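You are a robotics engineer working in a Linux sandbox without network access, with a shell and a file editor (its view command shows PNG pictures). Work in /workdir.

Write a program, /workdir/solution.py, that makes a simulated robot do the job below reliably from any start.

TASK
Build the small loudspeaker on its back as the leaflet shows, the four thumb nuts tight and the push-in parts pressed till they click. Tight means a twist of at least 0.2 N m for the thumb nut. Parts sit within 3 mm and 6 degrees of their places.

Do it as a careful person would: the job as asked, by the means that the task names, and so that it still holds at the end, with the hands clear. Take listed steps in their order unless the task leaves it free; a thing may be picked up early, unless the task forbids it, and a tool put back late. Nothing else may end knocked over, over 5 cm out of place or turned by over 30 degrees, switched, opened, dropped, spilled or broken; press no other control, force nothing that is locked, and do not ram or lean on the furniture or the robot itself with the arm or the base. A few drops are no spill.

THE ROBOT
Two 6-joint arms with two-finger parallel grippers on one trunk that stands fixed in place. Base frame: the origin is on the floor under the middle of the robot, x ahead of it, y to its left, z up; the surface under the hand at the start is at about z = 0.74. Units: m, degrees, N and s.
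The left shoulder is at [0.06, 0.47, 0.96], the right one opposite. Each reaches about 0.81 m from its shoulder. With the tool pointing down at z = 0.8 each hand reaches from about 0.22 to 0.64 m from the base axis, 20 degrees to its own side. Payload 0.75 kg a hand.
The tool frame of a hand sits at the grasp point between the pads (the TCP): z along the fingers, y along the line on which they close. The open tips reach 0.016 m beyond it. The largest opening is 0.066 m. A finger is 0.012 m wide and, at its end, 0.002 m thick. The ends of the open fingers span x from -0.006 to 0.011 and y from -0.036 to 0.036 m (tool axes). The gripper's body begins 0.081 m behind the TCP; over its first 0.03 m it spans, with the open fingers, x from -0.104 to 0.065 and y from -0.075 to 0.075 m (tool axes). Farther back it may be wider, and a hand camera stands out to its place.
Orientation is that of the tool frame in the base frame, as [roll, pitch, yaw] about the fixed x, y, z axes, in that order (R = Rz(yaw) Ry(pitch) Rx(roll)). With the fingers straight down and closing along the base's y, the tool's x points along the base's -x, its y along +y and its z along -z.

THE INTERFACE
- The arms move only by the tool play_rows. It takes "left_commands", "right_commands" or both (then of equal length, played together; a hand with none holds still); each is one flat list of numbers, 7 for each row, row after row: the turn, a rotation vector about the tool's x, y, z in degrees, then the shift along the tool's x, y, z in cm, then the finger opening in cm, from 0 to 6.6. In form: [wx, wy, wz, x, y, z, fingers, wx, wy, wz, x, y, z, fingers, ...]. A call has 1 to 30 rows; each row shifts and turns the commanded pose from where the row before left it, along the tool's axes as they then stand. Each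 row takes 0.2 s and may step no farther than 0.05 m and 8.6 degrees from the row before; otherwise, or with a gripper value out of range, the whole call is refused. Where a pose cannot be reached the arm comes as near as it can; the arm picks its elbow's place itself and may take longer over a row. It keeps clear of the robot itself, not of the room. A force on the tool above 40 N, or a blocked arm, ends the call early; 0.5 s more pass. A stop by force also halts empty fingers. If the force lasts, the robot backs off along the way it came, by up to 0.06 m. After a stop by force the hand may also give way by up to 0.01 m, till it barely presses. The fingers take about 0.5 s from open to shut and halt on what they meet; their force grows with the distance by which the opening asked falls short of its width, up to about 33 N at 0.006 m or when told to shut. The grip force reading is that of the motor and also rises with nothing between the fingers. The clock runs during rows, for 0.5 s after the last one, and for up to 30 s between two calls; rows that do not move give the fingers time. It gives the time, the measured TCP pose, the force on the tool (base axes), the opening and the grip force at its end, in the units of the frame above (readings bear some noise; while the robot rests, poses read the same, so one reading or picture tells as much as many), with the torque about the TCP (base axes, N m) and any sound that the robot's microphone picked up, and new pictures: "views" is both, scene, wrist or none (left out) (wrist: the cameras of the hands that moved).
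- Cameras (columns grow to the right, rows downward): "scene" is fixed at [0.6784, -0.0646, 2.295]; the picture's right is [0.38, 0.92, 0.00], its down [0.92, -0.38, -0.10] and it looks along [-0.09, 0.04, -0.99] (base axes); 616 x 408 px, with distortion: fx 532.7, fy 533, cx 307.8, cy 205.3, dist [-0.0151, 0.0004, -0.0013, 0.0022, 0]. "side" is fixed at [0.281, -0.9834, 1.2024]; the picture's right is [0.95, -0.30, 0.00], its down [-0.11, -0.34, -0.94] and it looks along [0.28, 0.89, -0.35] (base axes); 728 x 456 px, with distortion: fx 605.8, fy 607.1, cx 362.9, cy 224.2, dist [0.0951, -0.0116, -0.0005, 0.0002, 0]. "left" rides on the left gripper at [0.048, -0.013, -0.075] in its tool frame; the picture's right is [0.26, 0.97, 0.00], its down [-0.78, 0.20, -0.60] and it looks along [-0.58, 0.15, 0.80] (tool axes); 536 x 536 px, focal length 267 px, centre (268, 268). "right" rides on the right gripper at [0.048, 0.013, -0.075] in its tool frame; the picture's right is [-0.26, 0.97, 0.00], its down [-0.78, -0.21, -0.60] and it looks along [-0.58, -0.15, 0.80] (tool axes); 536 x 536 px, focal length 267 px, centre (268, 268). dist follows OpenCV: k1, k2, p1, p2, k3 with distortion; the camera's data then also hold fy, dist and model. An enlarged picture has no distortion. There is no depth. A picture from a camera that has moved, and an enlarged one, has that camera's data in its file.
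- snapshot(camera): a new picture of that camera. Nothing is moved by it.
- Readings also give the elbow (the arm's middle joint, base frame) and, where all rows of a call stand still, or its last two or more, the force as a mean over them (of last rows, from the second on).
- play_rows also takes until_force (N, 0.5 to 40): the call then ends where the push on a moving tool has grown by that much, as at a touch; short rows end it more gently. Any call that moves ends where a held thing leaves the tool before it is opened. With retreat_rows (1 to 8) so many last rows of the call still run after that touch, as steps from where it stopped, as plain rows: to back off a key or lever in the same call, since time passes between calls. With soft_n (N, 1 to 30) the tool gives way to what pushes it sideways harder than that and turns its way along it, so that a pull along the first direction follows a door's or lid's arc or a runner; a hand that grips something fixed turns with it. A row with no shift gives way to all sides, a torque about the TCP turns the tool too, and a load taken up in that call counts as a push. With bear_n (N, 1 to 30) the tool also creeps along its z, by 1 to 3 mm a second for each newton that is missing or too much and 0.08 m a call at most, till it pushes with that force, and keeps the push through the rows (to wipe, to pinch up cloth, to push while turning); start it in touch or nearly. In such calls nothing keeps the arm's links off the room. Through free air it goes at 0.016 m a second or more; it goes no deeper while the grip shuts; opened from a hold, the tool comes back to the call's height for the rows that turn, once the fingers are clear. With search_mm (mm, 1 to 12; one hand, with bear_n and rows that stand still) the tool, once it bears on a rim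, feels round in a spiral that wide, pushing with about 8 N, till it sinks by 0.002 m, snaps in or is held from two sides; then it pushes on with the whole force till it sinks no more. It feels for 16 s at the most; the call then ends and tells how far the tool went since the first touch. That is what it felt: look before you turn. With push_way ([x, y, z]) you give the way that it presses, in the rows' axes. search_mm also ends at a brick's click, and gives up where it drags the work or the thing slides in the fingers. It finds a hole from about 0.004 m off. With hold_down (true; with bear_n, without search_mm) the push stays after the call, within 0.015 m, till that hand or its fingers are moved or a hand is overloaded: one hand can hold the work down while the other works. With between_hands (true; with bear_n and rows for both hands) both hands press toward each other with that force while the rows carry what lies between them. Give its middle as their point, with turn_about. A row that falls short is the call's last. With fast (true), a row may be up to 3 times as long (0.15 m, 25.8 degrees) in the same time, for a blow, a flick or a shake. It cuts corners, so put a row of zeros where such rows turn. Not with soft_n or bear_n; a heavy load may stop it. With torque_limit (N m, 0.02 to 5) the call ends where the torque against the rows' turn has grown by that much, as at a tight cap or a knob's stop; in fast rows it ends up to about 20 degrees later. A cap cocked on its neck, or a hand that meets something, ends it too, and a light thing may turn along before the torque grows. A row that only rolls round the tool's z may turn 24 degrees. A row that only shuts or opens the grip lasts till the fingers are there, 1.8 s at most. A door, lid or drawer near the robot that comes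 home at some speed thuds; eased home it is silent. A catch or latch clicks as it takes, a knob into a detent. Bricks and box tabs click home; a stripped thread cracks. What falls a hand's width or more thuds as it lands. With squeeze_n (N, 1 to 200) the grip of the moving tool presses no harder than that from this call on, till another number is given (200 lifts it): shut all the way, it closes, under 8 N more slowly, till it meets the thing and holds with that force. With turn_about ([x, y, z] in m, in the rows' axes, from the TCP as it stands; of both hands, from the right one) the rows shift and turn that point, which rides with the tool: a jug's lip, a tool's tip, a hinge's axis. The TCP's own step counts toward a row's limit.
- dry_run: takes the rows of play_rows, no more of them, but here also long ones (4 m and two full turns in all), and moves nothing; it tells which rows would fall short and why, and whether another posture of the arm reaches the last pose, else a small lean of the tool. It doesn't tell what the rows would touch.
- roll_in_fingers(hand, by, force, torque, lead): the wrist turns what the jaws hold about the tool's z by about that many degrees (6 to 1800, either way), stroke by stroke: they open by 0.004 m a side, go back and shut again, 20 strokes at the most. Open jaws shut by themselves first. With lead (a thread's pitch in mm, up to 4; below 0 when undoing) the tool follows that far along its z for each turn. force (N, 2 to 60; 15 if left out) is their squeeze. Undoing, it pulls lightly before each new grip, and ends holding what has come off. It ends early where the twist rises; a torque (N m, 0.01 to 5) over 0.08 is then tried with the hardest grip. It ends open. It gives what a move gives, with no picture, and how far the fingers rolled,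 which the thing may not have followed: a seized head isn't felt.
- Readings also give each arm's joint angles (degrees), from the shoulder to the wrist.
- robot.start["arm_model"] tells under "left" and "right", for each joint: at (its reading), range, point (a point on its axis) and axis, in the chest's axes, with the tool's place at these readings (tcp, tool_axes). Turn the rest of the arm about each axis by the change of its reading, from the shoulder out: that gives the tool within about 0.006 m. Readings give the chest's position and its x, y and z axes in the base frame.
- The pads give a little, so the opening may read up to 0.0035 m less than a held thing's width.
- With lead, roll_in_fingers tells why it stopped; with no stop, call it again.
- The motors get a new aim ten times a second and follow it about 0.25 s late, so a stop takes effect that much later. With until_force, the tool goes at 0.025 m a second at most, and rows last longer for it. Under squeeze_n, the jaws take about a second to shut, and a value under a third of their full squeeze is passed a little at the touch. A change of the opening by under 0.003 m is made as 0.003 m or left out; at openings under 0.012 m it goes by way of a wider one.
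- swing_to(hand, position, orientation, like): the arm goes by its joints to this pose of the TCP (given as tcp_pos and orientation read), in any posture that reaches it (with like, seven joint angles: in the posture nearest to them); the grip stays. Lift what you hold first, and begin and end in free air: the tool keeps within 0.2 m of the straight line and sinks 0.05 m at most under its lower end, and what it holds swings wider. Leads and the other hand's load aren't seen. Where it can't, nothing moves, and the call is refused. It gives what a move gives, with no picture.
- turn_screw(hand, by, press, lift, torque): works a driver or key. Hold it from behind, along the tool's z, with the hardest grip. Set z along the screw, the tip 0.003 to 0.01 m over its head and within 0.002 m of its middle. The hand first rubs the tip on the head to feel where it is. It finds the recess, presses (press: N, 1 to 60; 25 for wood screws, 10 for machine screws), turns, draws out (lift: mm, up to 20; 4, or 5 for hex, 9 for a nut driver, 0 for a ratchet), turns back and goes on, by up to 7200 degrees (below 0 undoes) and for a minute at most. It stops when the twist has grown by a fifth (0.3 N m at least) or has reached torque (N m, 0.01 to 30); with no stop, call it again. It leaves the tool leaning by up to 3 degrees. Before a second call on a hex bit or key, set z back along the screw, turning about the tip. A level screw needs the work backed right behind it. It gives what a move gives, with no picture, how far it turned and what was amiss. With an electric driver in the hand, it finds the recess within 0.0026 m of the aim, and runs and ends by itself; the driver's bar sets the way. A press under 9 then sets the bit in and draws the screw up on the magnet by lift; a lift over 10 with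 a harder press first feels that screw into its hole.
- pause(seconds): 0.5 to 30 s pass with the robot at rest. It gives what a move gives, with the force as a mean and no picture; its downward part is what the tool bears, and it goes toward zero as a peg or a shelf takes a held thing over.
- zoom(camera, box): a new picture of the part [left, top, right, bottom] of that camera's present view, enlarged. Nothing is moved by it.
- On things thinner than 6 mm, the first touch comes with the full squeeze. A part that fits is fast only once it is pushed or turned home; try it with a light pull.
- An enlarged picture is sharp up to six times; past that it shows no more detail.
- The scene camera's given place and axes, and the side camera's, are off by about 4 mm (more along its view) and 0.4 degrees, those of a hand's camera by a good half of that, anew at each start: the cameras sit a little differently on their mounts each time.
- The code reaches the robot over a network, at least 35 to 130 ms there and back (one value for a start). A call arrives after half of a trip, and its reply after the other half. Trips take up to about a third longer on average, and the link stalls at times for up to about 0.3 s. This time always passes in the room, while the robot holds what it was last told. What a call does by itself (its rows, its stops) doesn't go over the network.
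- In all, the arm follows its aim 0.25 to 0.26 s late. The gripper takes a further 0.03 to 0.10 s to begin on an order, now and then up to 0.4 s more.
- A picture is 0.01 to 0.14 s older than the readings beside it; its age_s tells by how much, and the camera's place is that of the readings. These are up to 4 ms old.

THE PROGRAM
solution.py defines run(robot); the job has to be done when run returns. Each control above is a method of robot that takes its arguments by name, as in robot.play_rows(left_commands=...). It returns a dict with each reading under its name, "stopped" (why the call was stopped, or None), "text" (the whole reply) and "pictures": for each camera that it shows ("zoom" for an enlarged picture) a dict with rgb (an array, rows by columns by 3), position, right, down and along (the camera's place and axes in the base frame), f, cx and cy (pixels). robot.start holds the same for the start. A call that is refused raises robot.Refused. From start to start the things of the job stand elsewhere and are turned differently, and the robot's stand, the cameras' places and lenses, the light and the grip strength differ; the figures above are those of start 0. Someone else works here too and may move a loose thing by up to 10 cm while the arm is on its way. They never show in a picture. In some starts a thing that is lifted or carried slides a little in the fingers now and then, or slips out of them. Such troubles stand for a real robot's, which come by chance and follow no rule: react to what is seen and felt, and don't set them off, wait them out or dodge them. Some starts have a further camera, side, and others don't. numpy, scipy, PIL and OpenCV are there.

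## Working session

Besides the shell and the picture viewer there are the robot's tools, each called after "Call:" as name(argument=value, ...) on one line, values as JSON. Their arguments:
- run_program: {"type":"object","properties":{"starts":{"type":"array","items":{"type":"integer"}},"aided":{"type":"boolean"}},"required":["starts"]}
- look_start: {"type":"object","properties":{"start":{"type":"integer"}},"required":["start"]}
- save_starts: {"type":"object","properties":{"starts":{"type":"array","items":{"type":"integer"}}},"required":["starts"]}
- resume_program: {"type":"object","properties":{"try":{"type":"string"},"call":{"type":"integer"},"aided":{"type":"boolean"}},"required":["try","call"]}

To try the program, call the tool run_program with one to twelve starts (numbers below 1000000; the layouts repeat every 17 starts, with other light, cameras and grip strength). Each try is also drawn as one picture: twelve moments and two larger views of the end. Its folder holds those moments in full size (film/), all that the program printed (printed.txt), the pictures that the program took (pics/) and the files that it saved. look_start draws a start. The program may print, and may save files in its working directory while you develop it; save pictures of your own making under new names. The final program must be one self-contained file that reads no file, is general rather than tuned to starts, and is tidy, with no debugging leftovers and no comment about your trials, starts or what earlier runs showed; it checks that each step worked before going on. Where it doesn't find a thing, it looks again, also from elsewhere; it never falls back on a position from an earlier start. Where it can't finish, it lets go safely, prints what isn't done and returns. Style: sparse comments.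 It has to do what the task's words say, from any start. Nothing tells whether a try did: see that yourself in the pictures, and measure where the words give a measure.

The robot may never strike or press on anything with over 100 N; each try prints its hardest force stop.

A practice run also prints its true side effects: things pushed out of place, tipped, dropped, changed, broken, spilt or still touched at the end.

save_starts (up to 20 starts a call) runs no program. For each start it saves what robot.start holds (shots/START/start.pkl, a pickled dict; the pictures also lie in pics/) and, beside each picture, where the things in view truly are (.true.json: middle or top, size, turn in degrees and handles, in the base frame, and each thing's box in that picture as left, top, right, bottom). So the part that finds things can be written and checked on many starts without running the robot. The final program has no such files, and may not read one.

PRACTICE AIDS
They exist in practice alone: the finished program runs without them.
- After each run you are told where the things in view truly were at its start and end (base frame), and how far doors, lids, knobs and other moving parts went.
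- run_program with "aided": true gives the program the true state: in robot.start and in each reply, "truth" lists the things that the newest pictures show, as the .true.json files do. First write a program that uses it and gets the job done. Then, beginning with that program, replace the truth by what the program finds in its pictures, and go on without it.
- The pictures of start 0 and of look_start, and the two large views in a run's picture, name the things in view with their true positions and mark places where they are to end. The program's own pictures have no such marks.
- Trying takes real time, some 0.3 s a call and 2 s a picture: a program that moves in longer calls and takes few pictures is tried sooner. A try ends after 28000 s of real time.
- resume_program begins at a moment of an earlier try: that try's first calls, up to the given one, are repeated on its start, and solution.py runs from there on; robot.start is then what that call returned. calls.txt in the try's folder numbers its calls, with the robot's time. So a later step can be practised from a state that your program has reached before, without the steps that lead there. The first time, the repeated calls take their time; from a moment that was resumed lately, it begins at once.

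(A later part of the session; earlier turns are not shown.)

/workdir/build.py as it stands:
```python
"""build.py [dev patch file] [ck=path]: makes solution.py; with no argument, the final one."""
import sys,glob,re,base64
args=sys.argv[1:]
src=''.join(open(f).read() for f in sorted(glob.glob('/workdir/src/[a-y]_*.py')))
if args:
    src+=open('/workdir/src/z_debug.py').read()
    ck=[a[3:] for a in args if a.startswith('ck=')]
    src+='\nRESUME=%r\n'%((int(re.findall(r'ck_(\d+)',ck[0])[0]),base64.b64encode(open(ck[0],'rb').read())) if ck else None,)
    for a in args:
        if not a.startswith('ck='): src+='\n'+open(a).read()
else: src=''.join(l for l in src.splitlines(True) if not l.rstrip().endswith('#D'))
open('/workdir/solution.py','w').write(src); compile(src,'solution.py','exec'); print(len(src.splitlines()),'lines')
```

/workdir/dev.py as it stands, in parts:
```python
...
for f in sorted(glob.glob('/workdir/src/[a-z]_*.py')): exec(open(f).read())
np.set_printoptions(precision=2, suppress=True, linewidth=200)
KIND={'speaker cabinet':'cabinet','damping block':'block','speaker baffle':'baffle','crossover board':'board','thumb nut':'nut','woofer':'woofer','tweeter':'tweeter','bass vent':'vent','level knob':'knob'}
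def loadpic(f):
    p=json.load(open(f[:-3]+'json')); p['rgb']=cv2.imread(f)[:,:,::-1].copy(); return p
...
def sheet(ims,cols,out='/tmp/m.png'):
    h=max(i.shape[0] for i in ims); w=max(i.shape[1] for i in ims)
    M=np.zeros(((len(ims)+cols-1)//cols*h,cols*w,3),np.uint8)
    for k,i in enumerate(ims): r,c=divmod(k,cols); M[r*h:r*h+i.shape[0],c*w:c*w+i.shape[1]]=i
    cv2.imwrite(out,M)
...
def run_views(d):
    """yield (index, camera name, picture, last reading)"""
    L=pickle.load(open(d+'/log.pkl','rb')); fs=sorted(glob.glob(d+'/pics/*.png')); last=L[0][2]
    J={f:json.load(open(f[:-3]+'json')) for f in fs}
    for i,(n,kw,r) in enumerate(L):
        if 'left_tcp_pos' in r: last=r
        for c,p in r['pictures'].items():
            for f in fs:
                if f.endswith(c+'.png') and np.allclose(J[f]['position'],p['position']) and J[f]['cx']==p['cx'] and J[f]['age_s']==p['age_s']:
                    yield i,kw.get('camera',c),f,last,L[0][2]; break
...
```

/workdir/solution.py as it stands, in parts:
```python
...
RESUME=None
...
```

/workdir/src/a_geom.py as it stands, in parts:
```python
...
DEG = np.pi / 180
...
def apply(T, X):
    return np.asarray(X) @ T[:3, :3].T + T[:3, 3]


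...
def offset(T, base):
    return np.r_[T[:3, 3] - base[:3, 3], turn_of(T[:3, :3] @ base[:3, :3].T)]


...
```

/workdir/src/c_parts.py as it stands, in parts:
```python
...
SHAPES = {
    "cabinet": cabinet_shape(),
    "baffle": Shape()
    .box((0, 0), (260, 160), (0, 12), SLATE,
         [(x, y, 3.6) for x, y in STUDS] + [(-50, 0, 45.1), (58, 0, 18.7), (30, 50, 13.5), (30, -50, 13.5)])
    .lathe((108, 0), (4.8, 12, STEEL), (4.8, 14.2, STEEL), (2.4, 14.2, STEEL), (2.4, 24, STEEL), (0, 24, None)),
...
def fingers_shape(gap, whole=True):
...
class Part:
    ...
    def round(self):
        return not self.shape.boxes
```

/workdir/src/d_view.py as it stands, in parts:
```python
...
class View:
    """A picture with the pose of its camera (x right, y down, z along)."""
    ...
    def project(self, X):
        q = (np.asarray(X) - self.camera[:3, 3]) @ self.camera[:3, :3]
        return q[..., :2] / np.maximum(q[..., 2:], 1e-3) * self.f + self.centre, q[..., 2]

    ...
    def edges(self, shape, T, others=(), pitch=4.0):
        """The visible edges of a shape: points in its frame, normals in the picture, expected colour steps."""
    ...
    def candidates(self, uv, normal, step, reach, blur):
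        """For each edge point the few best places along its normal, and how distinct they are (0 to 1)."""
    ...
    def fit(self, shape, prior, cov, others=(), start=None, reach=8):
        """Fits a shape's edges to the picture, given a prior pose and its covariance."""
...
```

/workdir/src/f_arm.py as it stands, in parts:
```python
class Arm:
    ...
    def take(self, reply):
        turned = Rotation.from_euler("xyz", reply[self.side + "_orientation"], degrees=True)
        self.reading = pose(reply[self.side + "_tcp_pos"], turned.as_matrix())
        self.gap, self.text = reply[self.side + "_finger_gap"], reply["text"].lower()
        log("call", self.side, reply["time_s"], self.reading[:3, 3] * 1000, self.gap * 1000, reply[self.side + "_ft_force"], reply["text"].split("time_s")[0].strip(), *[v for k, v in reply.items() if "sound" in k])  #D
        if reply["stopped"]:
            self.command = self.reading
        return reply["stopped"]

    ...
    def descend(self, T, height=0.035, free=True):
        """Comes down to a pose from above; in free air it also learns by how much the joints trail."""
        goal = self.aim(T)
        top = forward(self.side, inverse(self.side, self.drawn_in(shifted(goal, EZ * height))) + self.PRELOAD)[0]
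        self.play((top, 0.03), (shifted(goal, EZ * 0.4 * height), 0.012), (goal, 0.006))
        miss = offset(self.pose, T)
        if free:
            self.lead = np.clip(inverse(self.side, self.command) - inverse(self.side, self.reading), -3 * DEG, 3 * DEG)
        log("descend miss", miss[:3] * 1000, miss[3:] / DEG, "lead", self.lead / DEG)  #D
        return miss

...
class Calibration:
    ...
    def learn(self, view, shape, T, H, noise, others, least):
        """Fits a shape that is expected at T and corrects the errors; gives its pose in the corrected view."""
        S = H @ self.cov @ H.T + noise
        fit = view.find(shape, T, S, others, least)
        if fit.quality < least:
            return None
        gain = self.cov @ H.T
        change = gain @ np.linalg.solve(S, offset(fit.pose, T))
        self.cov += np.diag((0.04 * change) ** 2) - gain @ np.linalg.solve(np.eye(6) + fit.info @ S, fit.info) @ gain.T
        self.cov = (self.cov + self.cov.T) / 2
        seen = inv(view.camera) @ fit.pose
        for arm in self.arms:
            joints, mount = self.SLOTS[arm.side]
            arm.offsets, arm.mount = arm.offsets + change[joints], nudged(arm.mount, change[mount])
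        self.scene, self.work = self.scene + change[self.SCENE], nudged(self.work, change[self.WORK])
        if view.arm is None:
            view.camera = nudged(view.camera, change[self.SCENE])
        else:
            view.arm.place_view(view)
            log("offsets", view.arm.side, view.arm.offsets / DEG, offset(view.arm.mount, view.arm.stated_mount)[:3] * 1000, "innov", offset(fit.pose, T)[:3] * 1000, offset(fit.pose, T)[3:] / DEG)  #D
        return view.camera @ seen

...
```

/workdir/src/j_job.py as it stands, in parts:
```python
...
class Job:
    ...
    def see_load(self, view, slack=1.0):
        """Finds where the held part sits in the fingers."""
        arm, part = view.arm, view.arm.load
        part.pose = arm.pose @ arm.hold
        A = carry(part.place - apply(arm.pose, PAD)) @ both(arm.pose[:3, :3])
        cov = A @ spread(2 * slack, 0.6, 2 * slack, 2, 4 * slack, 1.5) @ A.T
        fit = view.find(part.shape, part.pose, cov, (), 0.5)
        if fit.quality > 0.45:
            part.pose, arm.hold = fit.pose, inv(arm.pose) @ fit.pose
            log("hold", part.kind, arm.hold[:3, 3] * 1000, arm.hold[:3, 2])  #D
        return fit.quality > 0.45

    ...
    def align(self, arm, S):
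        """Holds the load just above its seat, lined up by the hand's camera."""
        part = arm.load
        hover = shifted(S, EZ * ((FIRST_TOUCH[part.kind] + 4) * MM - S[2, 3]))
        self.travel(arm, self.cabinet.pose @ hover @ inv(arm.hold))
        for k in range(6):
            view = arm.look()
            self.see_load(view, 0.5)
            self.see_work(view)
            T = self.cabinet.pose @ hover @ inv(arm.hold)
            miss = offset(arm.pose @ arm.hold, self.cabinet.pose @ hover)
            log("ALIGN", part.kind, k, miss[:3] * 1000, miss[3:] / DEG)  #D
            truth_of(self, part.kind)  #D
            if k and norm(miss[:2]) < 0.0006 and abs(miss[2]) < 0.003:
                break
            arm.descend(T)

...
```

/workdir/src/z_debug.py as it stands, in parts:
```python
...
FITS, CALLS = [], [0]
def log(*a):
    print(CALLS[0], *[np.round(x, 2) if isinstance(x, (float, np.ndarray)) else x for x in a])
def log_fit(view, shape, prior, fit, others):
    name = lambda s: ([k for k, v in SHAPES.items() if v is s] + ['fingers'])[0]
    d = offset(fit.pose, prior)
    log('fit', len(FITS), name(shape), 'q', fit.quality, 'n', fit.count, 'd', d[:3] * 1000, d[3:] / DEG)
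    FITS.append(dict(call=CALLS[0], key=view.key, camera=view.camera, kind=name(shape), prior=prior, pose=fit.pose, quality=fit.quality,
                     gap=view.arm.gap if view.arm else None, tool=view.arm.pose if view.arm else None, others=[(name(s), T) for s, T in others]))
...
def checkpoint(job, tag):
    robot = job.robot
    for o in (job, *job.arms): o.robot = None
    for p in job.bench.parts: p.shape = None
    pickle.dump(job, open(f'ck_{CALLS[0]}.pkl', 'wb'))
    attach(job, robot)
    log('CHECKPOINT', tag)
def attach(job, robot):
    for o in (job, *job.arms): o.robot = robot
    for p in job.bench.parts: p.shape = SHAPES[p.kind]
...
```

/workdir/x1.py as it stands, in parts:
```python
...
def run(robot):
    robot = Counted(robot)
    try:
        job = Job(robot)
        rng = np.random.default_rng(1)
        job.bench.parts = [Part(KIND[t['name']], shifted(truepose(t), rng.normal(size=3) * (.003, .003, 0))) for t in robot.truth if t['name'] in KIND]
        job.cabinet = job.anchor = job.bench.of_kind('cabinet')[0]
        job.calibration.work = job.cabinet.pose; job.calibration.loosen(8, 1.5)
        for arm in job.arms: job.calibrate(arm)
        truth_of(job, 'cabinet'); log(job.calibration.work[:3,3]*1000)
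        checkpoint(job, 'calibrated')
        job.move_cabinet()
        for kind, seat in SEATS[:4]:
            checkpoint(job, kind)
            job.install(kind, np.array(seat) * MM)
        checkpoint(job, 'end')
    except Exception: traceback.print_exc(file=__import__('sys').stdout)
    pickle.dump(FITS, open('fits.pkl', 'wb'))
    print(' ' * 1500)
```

Call:
run_program(starts=[14,9], aided=true)

```text
start 14: the program ran to its end; ended at 23 s after 20 calls; force stops 0; side effects: none; picture: runs/010_start14/film.png
truly, at the start (base frame, m): speaker cabinet middle [0.518, -0.071, 0.785], turned -88.0 degrees; damping block middle [0.515, 0.299, 0.752], turned 79.0 degrees; damping block middle [0.615, 0.293, 0.752], turned -178.0 degrees; speaker baffle middle [0.548, -0.36, 0.76], turned 11.0 degrees; crossover board middle [0.481, 0.194, 0.752], turned -19.0 degrees; thumb nut middle [0.54, -0.26, 0.747], turned 77.0 degrees; thumb nut middle [0.328, -0.091, 0.747], turned -169.0 degrees; thumb nut middle [0.669, -0.143, 0.747], turned -130.0 degrees; thumb nut middle [0.335, -0.297, 0.747], turned 163.0 degrees; woofer middle [0.345, 0.274, 0.775], turned -83.0 degrees; tweeter middle [0.612, 0.174, 0.756], turned 100.0 degrees; bass vent middle [0.719, 0.346, 0.755], turned -120.0 degrees; bass vent middle [0.37, 0.386, 0.755], turned -73.0 degrees; level knob middle [0.407, -0.074, 0.749], turned -137.0 degrees
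truly, at the end (base frame, m): speaker cabinet middle [0.518, -0.071, 0.785], turned -88.0 degrees; damping block middle [0.515, 0.299, 0.752], turned 79.0 degrees; damping block middle [0.615, 0.293, 0.752], turned -178.0 degrees; speaker baffle middle [0.548, -0.36, 0.76], turned 11.0 degrees; crossover board middle [0.481, 0.194, 0.752], turned -19.0 degrees; thumb nut middle [0.54, -0.26, 0.747], turned 77.0 degrees; thumb nut middle [0.328, -0.091, 0.747], turned -169.0 degrees; thumb nut middle [0.669, -0.143, 0.747], turned -130.0 degrees; thumb nut middle [0.335, -0.297, 0.747], turned 163.0 degrees; woofer middle [0.345, 0.274, 0.775], turned -83.0 degrees; tweeter middle [0.612, 0.174, 0.756], turned 100.0 degrees; bass vent middle [0.719, 0.346, 0.755], turned -120.0 degrees; bass vent middle [0.37, 0.386, 0.755], turned -73.0 degrees; level knob middle [0.407, -0.074, 0.749], turned -137.0 degrees; baffle rest middle [0.651, -0.381, 0.747], turned -103.0 degrees
l right 21.1 [ 518.7 -247.   940.7] 65.9 [-5.8, -3.1, -1.3] 
18 fit 8 cabinet q 0.94 n 746 d [-1.07  1.99  0.79] [-0.1   0.13 -0.11]
18 offsets right [-0.16  0.11 -0.56  2.72 -1.53  0.3 ] [-0.11  0.09  1.08] innov [-1.07  1.99  0.79] [-0.1   0.13 -0.11]
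19 call right 23.3 [ 359.1 -219.1  933.8] 65.9 [10.8, 6.5, 0.0] 
20 fit 9 cabinet q 0.95 n 543 d [ 0.51  0.44 -0.46] [-0.06 -0.01 -0.16]
20 offsets right [-0.15  0.05 -0.48  2.71 -1.59  0.31] [-0.11  0.07  1.03] innov [ 0.51  0.44 -0.46] [-0.06 -0.01 -0.16]
20 TRUTH cabinet [0.518, -0.071, 0.785] -88.0 0 [0.74, 0.831]
20 [522.79 -63.14 739.98]
Traceback (most recent call last):
  File "solution.py", line 1260, in run
    checkpoint(job, 'calibrated')
    ~~~~~~~~~~^^^^^^^^^^^^^^^^^^^
  File "solution.py", line 1230, in checkpoint
    pickle.dump(job, open(f'ck_{CALLS[0]}.pkl', 'wb'))
    ~~~~~~~~~~~^^^^^^^^^^^^^^^^^^^^^^^^^^^^^^^^^^^^^^^
_pickle.PicklingError: Can't pickle <class '<run_path>.Job'>: import of module '<run_path>' failed

start 9: the program ran to its end; ended at 23 s after 20 calls; force stops 0; side effects: none; picture: runs/010_start9/film.png
truly, at the start (base frame, m): speaker cabinet middle [0.399, -0.079, 0.785], turned 85.0 degrees; damping block middle [0.394, 0.107, 0.752], turned -69.0 degrees; damping block middle [0.519, 0.455, 0.752], turned 46.0 degrees; speaker baffle middle [0.694, -0.46, 0.765], turned 69.0 degrees; crossover board middle [0.572, 0.258, 0.752], turned -22.0 degrees; thumb nut middle [0.555, -0.074, 0.747], turned 54.0 degrees; thumb nut middle [0.513, -0.283, 0.747], turned 57.0 degrees; thumb nut middle [0.357, -0.319, 0.747], turned 135.0 degrees; thumb nut middle [0.382, -0.488, 0.747], turned 175.0 degrees; woofer middle [0.606, 0.043, 0.775], turned -156.0 degrees; tweeter middle [0.64, 0.46, 0.756], turned 1.0 degrees; bass vent middle [0.734, 0.394, 0.755], turned 175.0 degrees; bass vent middle [0.313, 0.211, 0.755], turned 2.0 degrees; level knob middle [0.614, -0.103, 0.749], turned 90.0 degrees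; baffle rest middle [0.683, -0.38, 0.747], turned -94.0 degrees
truly, at the end (base frame, m): speaker cabinet middle [0.399, -0.079, 0.785], turned 85.0 degrees; damping block middle [0.394, 0.107, 0.752], turned -69.0 degrees; damping block middle [0.519, 0.455, 0.752], turned 46.0 degrees; speaker baffle middle [0.694, -0.46, 0.765], turned 69.0 degrees; crossover board middle [0.572, 0.258, 0.752], turned -22.0 degrees; thumb nut middle [0.555, -0.074, 0.747], turned 54.0 degrees; thumb nut middle [0.513, -0.283, 0.747], turned 57.0 degrees; thumb nut middle [0.357, -0.319, 0.747], turned 135.0 degrees; thumb nut middle [0.382, -0.488, 0.747], turned 175.0 degrees; woofer middle [0.606, 0.043, 0.775], turned -156.0 degrees; tweeter middle [0.64, 0.46, 0.756], turned 1.0 degrees; bass vent middle [0.734, 0.394, 0.755], turned 175.0 degrees; bass vent middle [0.313, 0.211, 0.755], turned 2.0 degrees; level knob middle [0.614, -0.103, 0.749], turned 90.0 degrees
 -0.1 ]
17 call right 20.6 [ 459.5 -202.3  943.6] 66.0 [-8.6, -6.4, 0.4] 
18 fit 8 cabinet q 0.89 n 659 d [-1.35  0.44  0.53] [0.04 0.18 0.04]
18 offsets right [-1.25 -0.09 -0.15  2.03  1.71 -1.44] [-1.18 -2.27  3.29] innov [-1.35  0.44  0.53] [0.04 0.18 0.04]
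19 call right 22.5 [ 297.8 -196.5  937.8] 66.0 [7.6, 7.9, -0.1] 
20 fit 9 cabinet q 0.89 n 836 d [0.29 0.96 0.39] [ 0.08 -0.06 -0.15]
20 offsets right [-1.22 -0.24  0.08  2.01  1.63 -1.37] [-1.19 -2.3   3.22] innov [0.29 0.96 0.39] [ 0.08 -0.06 -0.15]
20 TRUTH cabinet [0.399, -0.079, 0.785] 85.0 0 [0.74, 0.831]
20 [398.23 -79.72 739.98]
Traceback (most recent call last):
  File "solution.py", line 1260, in run
    checkpoint(job, 'calibrated')
    ~~~~~~~~~~^^^^^^^^^^^^^^^^^^^
  File "solution.py", line 1230, in checkpoint
    pickle.dump(job, open(f'ck_{CALLS[0]}.pkl', 'wb'))
    ~~~~~~~~~~~^^^^^^^^^^^^^^^^^^^^^^^^^^^^^^^^^^^^^^^
_pickle.PicklingError: Can't pickle <class '<run_path>.Job'>: import of module '<run_path>' failed
```

```bash
cd /workdir && python3 - <<'EOF'
s=open('src/z_debug.py').read()
s=s.replace('''def log(*a):
    print(CALLS[0], *[np.round(x, 2) if isinstance(x, (float, np.ndarray)) else x for x in a])''','''LOG = []
def log(*a):
    LOG.append(' '.join(str(np.round(x, 3) if isinstance(x, (float, np.ndarray)) else x) for x in (CALLS[0], *a)))
def flush():
    open('log.txt', 'w').write('\\n'.join(LOG) + '\\n'); pickle.dump(FITS, open('fits.pkl', 'wb'))
def register():
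    import sys, types
    m = sys.modules['sol'] = types.ModuleType('sol')
    for k, v in list(globals().items()):
        if isinstance(v, type) and v.__module__ == __name__: v.__module__ = 'sol'; setattr(m, k, v)
def resume(robot):
    register()
    if not RESUME: return None
    job = pickle.loads(base64.b64decode(RESUME[1])); CALLS[0] = RESUME[0]; attach(job, robot); return job''')
s=s.replace("    attach(job, robot)\n    log('CHECKPOINT', tag)","    attach(job, robot)\n    log('CHECKPOINT', tag); flush()")
s=s.replace("precision=2","precision=3")
open('src/z_debug.py','w').write(s)
s=open('x1.py').read()
s=s.replace("        job = Job(robot)\n","        register(); job = Job(robot)\n").replace('''traceback.print_exc(file=__import__('sys').stdout)
    pickle.dump(FITS, open('fits.pkl', 'wb'))
    print(' ' * 1500)''','''log(traceback.format_exc()); print(traceback.format_exc()[-300:])
    flush()''')
open('x1.py','w').write(s)
s=open('src/f_arm.py').read()
s=s.replace('self.reading[:3, 3] * 1000, self.gap * 1000','(self.reading[:3, 3] * 1000).round(1), round(self.gap * 1000, 1)')
s=s.replace('miss[:3] * 1000, miss[3:] / DEG, "lead", self.lead / DEG','*mmdeg(miss), "lead", (self.lead / DEG).round(1)')
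s=s.replace('view.arm.offsets / DEG, offset(view.arm.mount, view.arm.stated_mount)[:3] * 1000, "innov", offset(fit.pose, T)[:3] * 1000, offset(fit.pose, T)[3:] / DEG','(view.arm.offsets / DEG).round(1), mmdeg(offset(view.arm.mount, view.arm.stated_mount))[0]')
open('src/f_arm.py','w').write(s)
s=open('src/j_job.py').read()
s=s.replace("miss[:3] * 1000, miss[3:] / DEG","*mmdeg(miss)").replace("arm.hold[:3, 3] * 1000, arm.hold[:3, 2]","(arm.hold[:3, 3] * 1000).round(1), arm.hold[:3, 2]")
open('src/j_job.py','w').write(s)
s=open('src/z_debug.py').read()
s=s.replace("'q', fit.quality, 'n', fit.count, 'd', d[:3] * 1000, d[3:] / DEG)","'q', round(fit.quality, 2), 'n', fit.count, *mmdeg(d))")
s+="def mmdeg(d): return [' '.join('%.1f' % x for x in v).join('[]') for v in (d[:3] * 1000, d[3:] / DEG)]\n"
open('src/z_debug.py','w').write(s)
EOF
cat > showfits.py <<'EOF'
"""showfits.py rundir size cols call|first-last ... : overlays of the fits made in those calls"""
exec(open('/workdir/dev.py').read())
d=sys.argv[1]; size=int(sys.argv[2]); cols=int(sys.argv[3]); F=pickle.load(open(d+'/fits.pkl','rb'))
J={f:json.load(open(f)) for f in glob.glob(d+'/pics/*.json') if 'true' not in f}
want=[]
for a in sys.argv[4:]:
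    if a in SHAPES: want+=[f['call'] for f in F if f['kind']==a]; continue
    a=[int(x) for x in a.split('-')]; want+=[f['call'] for f in F if a[0]<=f['call']<=a[-1]]
ims=[]
for c in dict.fromkeys(want):
    L=[f for f in F if f['call']==c]; k=L[0]['key']
    fn=[f for f,j in J.items() if np.allclose(j['position'],k[0]) and j['age_s']==k[1] and j['cx']==k[2]][-1][:-4]+'png'
    p=loadpic(fn); sc=size/p['rgb'].shape[1]; im=cv2.resize(p['rgb'][:,:,::-1],None,fx=sc,fy=sc,interpolation=cv2.INTER_CUBIC)
    for n,f in enumerate(L):
        v=View(p,f['camera'])
        if f['kind']=='fingers': shape=fingers_shape(f['gap'],False)
        else:
            shape=SHAPES[f['kind']]
            if f['gap'] is not None: v.fingers=[(fingers_shape(f['gap']),f['tool'])]
        P,nn,st=v.edges(shape,f['pose'],[(SHAPES[k],T) for k,T in f['others']])
        if len(P):
            uv=v.project(apply(f['pose'],P))[0]; pl,di=v.candidates(uv,nn,st,3,.7); ok=((np.abs(pl)<1.2)*di).max(1)>.2
            for u,o in zip((uv+.5)*sc-.5,ok): cv2.circle(im,tuple(int(x) for x in u*16),12,(0,255,0) if o else (255,0,255),-1,cv2.LINE_AA,4)
        cv2.putText(im,f"{c} {f['kind']} {f['quality']:.2f}",(3,im.shape[0]-6-16*n),0,.5,(0,255,255))
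    ims.append(im)
sheet(ims,cols)
EOF
python3 build.py x1.py
```

```text
1280 lines
```

Call:
run_program(starts=[14,9], aided=true)

```text
start 14: the program ran to its end; ended at 174 s after 136 calls; force stops 0; side effects: none; picture: runs/011_start14/film.png
truly, at the start (base frame, m): speaker cabinet middle [0.518, -0.071, 0.785], turned -88.0 degrees; damping block middle [0.515, 0.299, 0.752], turned 79.0 degrees; damping block middle [0.615, 0.293, 0.752], turned -178.0 degrees; speaker baffle middle [0.548, -0.36, 0.76], turned 11.0 degrees; crossover board middle [0.481, 0.194, 0.752], turned -19.0 degrees; thumb nut middle [0.54, -0.26, 0.747], turned 77.0 degrees; thumb nut middle [0.328, -0.091, 0.747], turned -169.0 degrees; thumb nut middle [0.669, -0.143, 0.747], turned -130.0 degrees; thumb nut middle [0.335, -0.297, 0.747], turned 163.0 degrees; woofer middle [0.345, 0.274, 0.775], turned -83.0 degrees; tweeter middle [0.612, 0.174, 0.756], turned 100.0 degrees; bass vent middle [0.719, 0.346, 0.755], turned -120.0 degrees; bass vent middle [0.37, 0.386, 0.755], turned -73.0 degrees; level knob middle [0.407, -0.074, 0.749], turned -137.0 degrees
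truly, at the end (base frame, m): speaker cabinet middle [0.294, 0.056, 0.785], turned -90.0 degrees; damping block middle [0.271, 0.107, 0.762], turned 90.0 degrees; damping block middle [0.674, 0.27, 0.752], turned -179.0 degrees; speaker baffle middle [0.548, -0.36, 0.76], turned 11.0 degrees; crossover board middle [0.293, -0.016, 0.77], turned -91.0 degrees; thumb nut middle [0.54, -0.26, 0.747], turned 77.0 degrees; thumb nut middle [0.284, -0.205, 0.747], turned -169.0 degrees; thumb nut middle [0.669, -0.143, 0.747], turned -130.0 degrees; thumb nut middle [0.335, -0.297, 0.747], turned 163.0 degrees; woofer middle [0.345, 0.274, 0.775], turned -83.0 degrees; tweeter middle [0.612, 0.174, 0.756], turned 100.0 degrees; bass vent middle [0.719, 0.346, 0.755], turned -120.0 degrees; bass vent middle [0.37, 0.386, 0.755], turned -73.0 degrees; level knob middle [0.347, -0.234, 0.749], turned -98.0 degrees; leaflet middle [0.818, -0.009, 0.873], turned -94.0 degrees
rray(seat) * MM)
    ~~~~~~~~~~~^^^^^^^^^^^^^^^^^^^^^^^^^^^
  File "solution.py", line 1191, in install
    self.take(part, grasp)
    ~~~~~~~~~^^^^^^^^^^^^^
  File "solution.py", line 1069, in take
    raise Trouble(f"the {part.kind} is not where it was")
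sol.Trouble: the block is not where it was

start 9: the program ran to its end; ended at 277 s after 206 calls; force stops 0; side effects: none; picture: runs/011_start9/film.png
truly, at the start (base frame, m): speaker cabinet middle [0.399, -0.079, 0.785], turned 85.0 degrees; damping block middle [0.394, 0.107, 0.752], turned -69.0 degrees; damping block middle [0.519, 0.455, 0.752], turned 46.0 degrees; speaker baffle middle [0.694, -0.46, 0.765], turned 69.0 degrees; crossover board middle [0.572, 0.258, 0.752], turned -22.0 degrees; thumb nut middle [0.555, -0.074, 0.747], turned 54.0 degrees; thumb nut middle [0.513, -0.283, 0.747], turned 57.0 degrees; thumb nut middle [0.357, -0.319, 0.747], turned 135.0 degrees; thumb nut middle [0.382, -0.488, 0.747], turned 175.0 degrees; woofer middle [0.606, 0.043, 0.775], turned -156.0 degrees; tweeter middle [0.64, 0.46, 0.756], turned 1.0 degrees; bass vent middle [0.734, 0.394, 0.755], turned 175.0 degrees; bass vent middle [0.313, 0.211, 0.755], turned 2.0 degrees; level knob middle [0.614, -0.103, 0.749], turned 90.0 degrees; baffle rest middle [0.683, -0.38, 0.747], turned -94.0 degrees
truly, at the end (base frame, m): speaker cabinet middle [0.301, 0.026, 0.785], turned 93.0 degrees; damping block middle [0.327, -0.024, 0.768], turned 93.0 degrees; damping block middle [0.281, -0.025, 0.762], turned 93.0 degrees; speaker baffle middle [0.301, 0.027, 0.824], turned 93.0 degrees; crossover board middle [0.298, 0.098, 0.77], turned 93.0 degrees; thumb nut middle [0.555, -0.074, 0.747], turned 54.0 degrees; thumb nut middle [0.512, -0.277, 0.747], turned 51.0 degrees; thumb nut middle [0.357, -0.319, 0.747], turned 135.0 degrees; thumb nut middle [0.382, -0.488, 0.747], turned 175.0 degrees; woofer middle [0.606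, 0.043, 0.775], turned -156.0 degrees; tweeter middle [0.64, 0.46, 0.756], turned 1.0 degrees; bass vent middle [0.734, 0.394, 0.755], turned 175.0 degrees; bass vent middle [0.404, 0.218, 0.755], turned -81.0 degrees; level knob middle [0.614, -0.103, 0.749], turned 90.0 degrees
```

```bash
cd /workdir && ls && wc -l src/* && cat build.py && cat x1.py
```

```text
build.py
dev.py
dev_models.py
lib0.py
mont.py
pics
runs
shots
showfits.py
sim_plan.py
solution.py
src
start0
t1.py
t10.py
t11.py
t12.py
t13.py
t2.py
t3.py
t4.py
t5.py
t6.py
t7.py
t8.py
t9.py
x1.py
  106 src/a_geom.py
  106 src/b_shape.py
  138 src/c_parts.py
  156 src/d_view.py
   33 src/e_kin.py
  180 src/f_arm.py
  242 src/g_plan.py
  236 src/j_job.py
   54 src/z_debug.py
 1251 total
"""build.py [dev patch file] [ck=path]: makes solution.py; with no argument, the final one."""
import sys,glob,re,base64
args=sys.argv[1:]
src=''.join(open(f).read() for f in sorted(glob.glob('/workdir/src/[a-y]_*.py')))
if args:
    src+=open('/workdir/src/z_debug.py').read()
    ck=[a[3:] for a in args if a.startswith('ck=')]
    src+='\nRESUME=%r\n'%((int(re.findall(r'ck_(\d+)',ck[0])[0]),base64.b64encode(open(ck[0],'rb').read())) if ck else None,)
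    for a in args:
        if not a.startswith('ck='): src+='\n'+open(a).read()
else: src=''.join(l for l in src.splitlines(True) if not l.rstrip().endswith('#D'))
open('/workdir/solution.py','w').write(src); compile(src,'solution.py','exec'); print(len(src.splitlines()),'lines')
def finish(self, arm, S, grip):
    part = arm.load
    arm.look(); truth_of(self, part.kind)
    if part.kind in ('board','block'):
        arm.stay(8, bear_n=10 if part.kind=='board' else 4); log('BORE', self.height_of_load(arm, S) * 1000)
    self.let_go(arm, grip.opening)
    arm.look(); truth_of(self, part.kind); truth_of(self,'cabinet')
Job.finish = finish
def run(robot):
    robot = Counted(robot)
    try:
        register(); job = Job(robot)
        rng = np.random.default_rng(1)
        job.bench.parts = [Part(KIND[t['name']], shifted(truepose(t), rng.normal(size=3) * (.003, .003, 0))) for t in robot.truth if t['name'] in KIND]
        job.cabinet = job.anchor = job.bench.of_kind('cabinet')[0]
        job.calibration.work = job.cabinet.pose; job.calibration.loosen(8, 1.5)
        for arm in job.arms: job.calibrate(arm)
        truth_of(job, 'cabinet'); log(job.calibration.work[:3,3]*1000)
        checkpoint(job, 'calibrated')
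        job.move_cabinet()
        for kind, seat in SEATS[:4]:
            checkpoint(job, kind)
            job.install(kind, np.array(seat) * MM)
        checkpoint(job, 'end')
    except Exception: log(traceback.format_exc()); print(traceback.format_exc()[-300:])
    flush()
```

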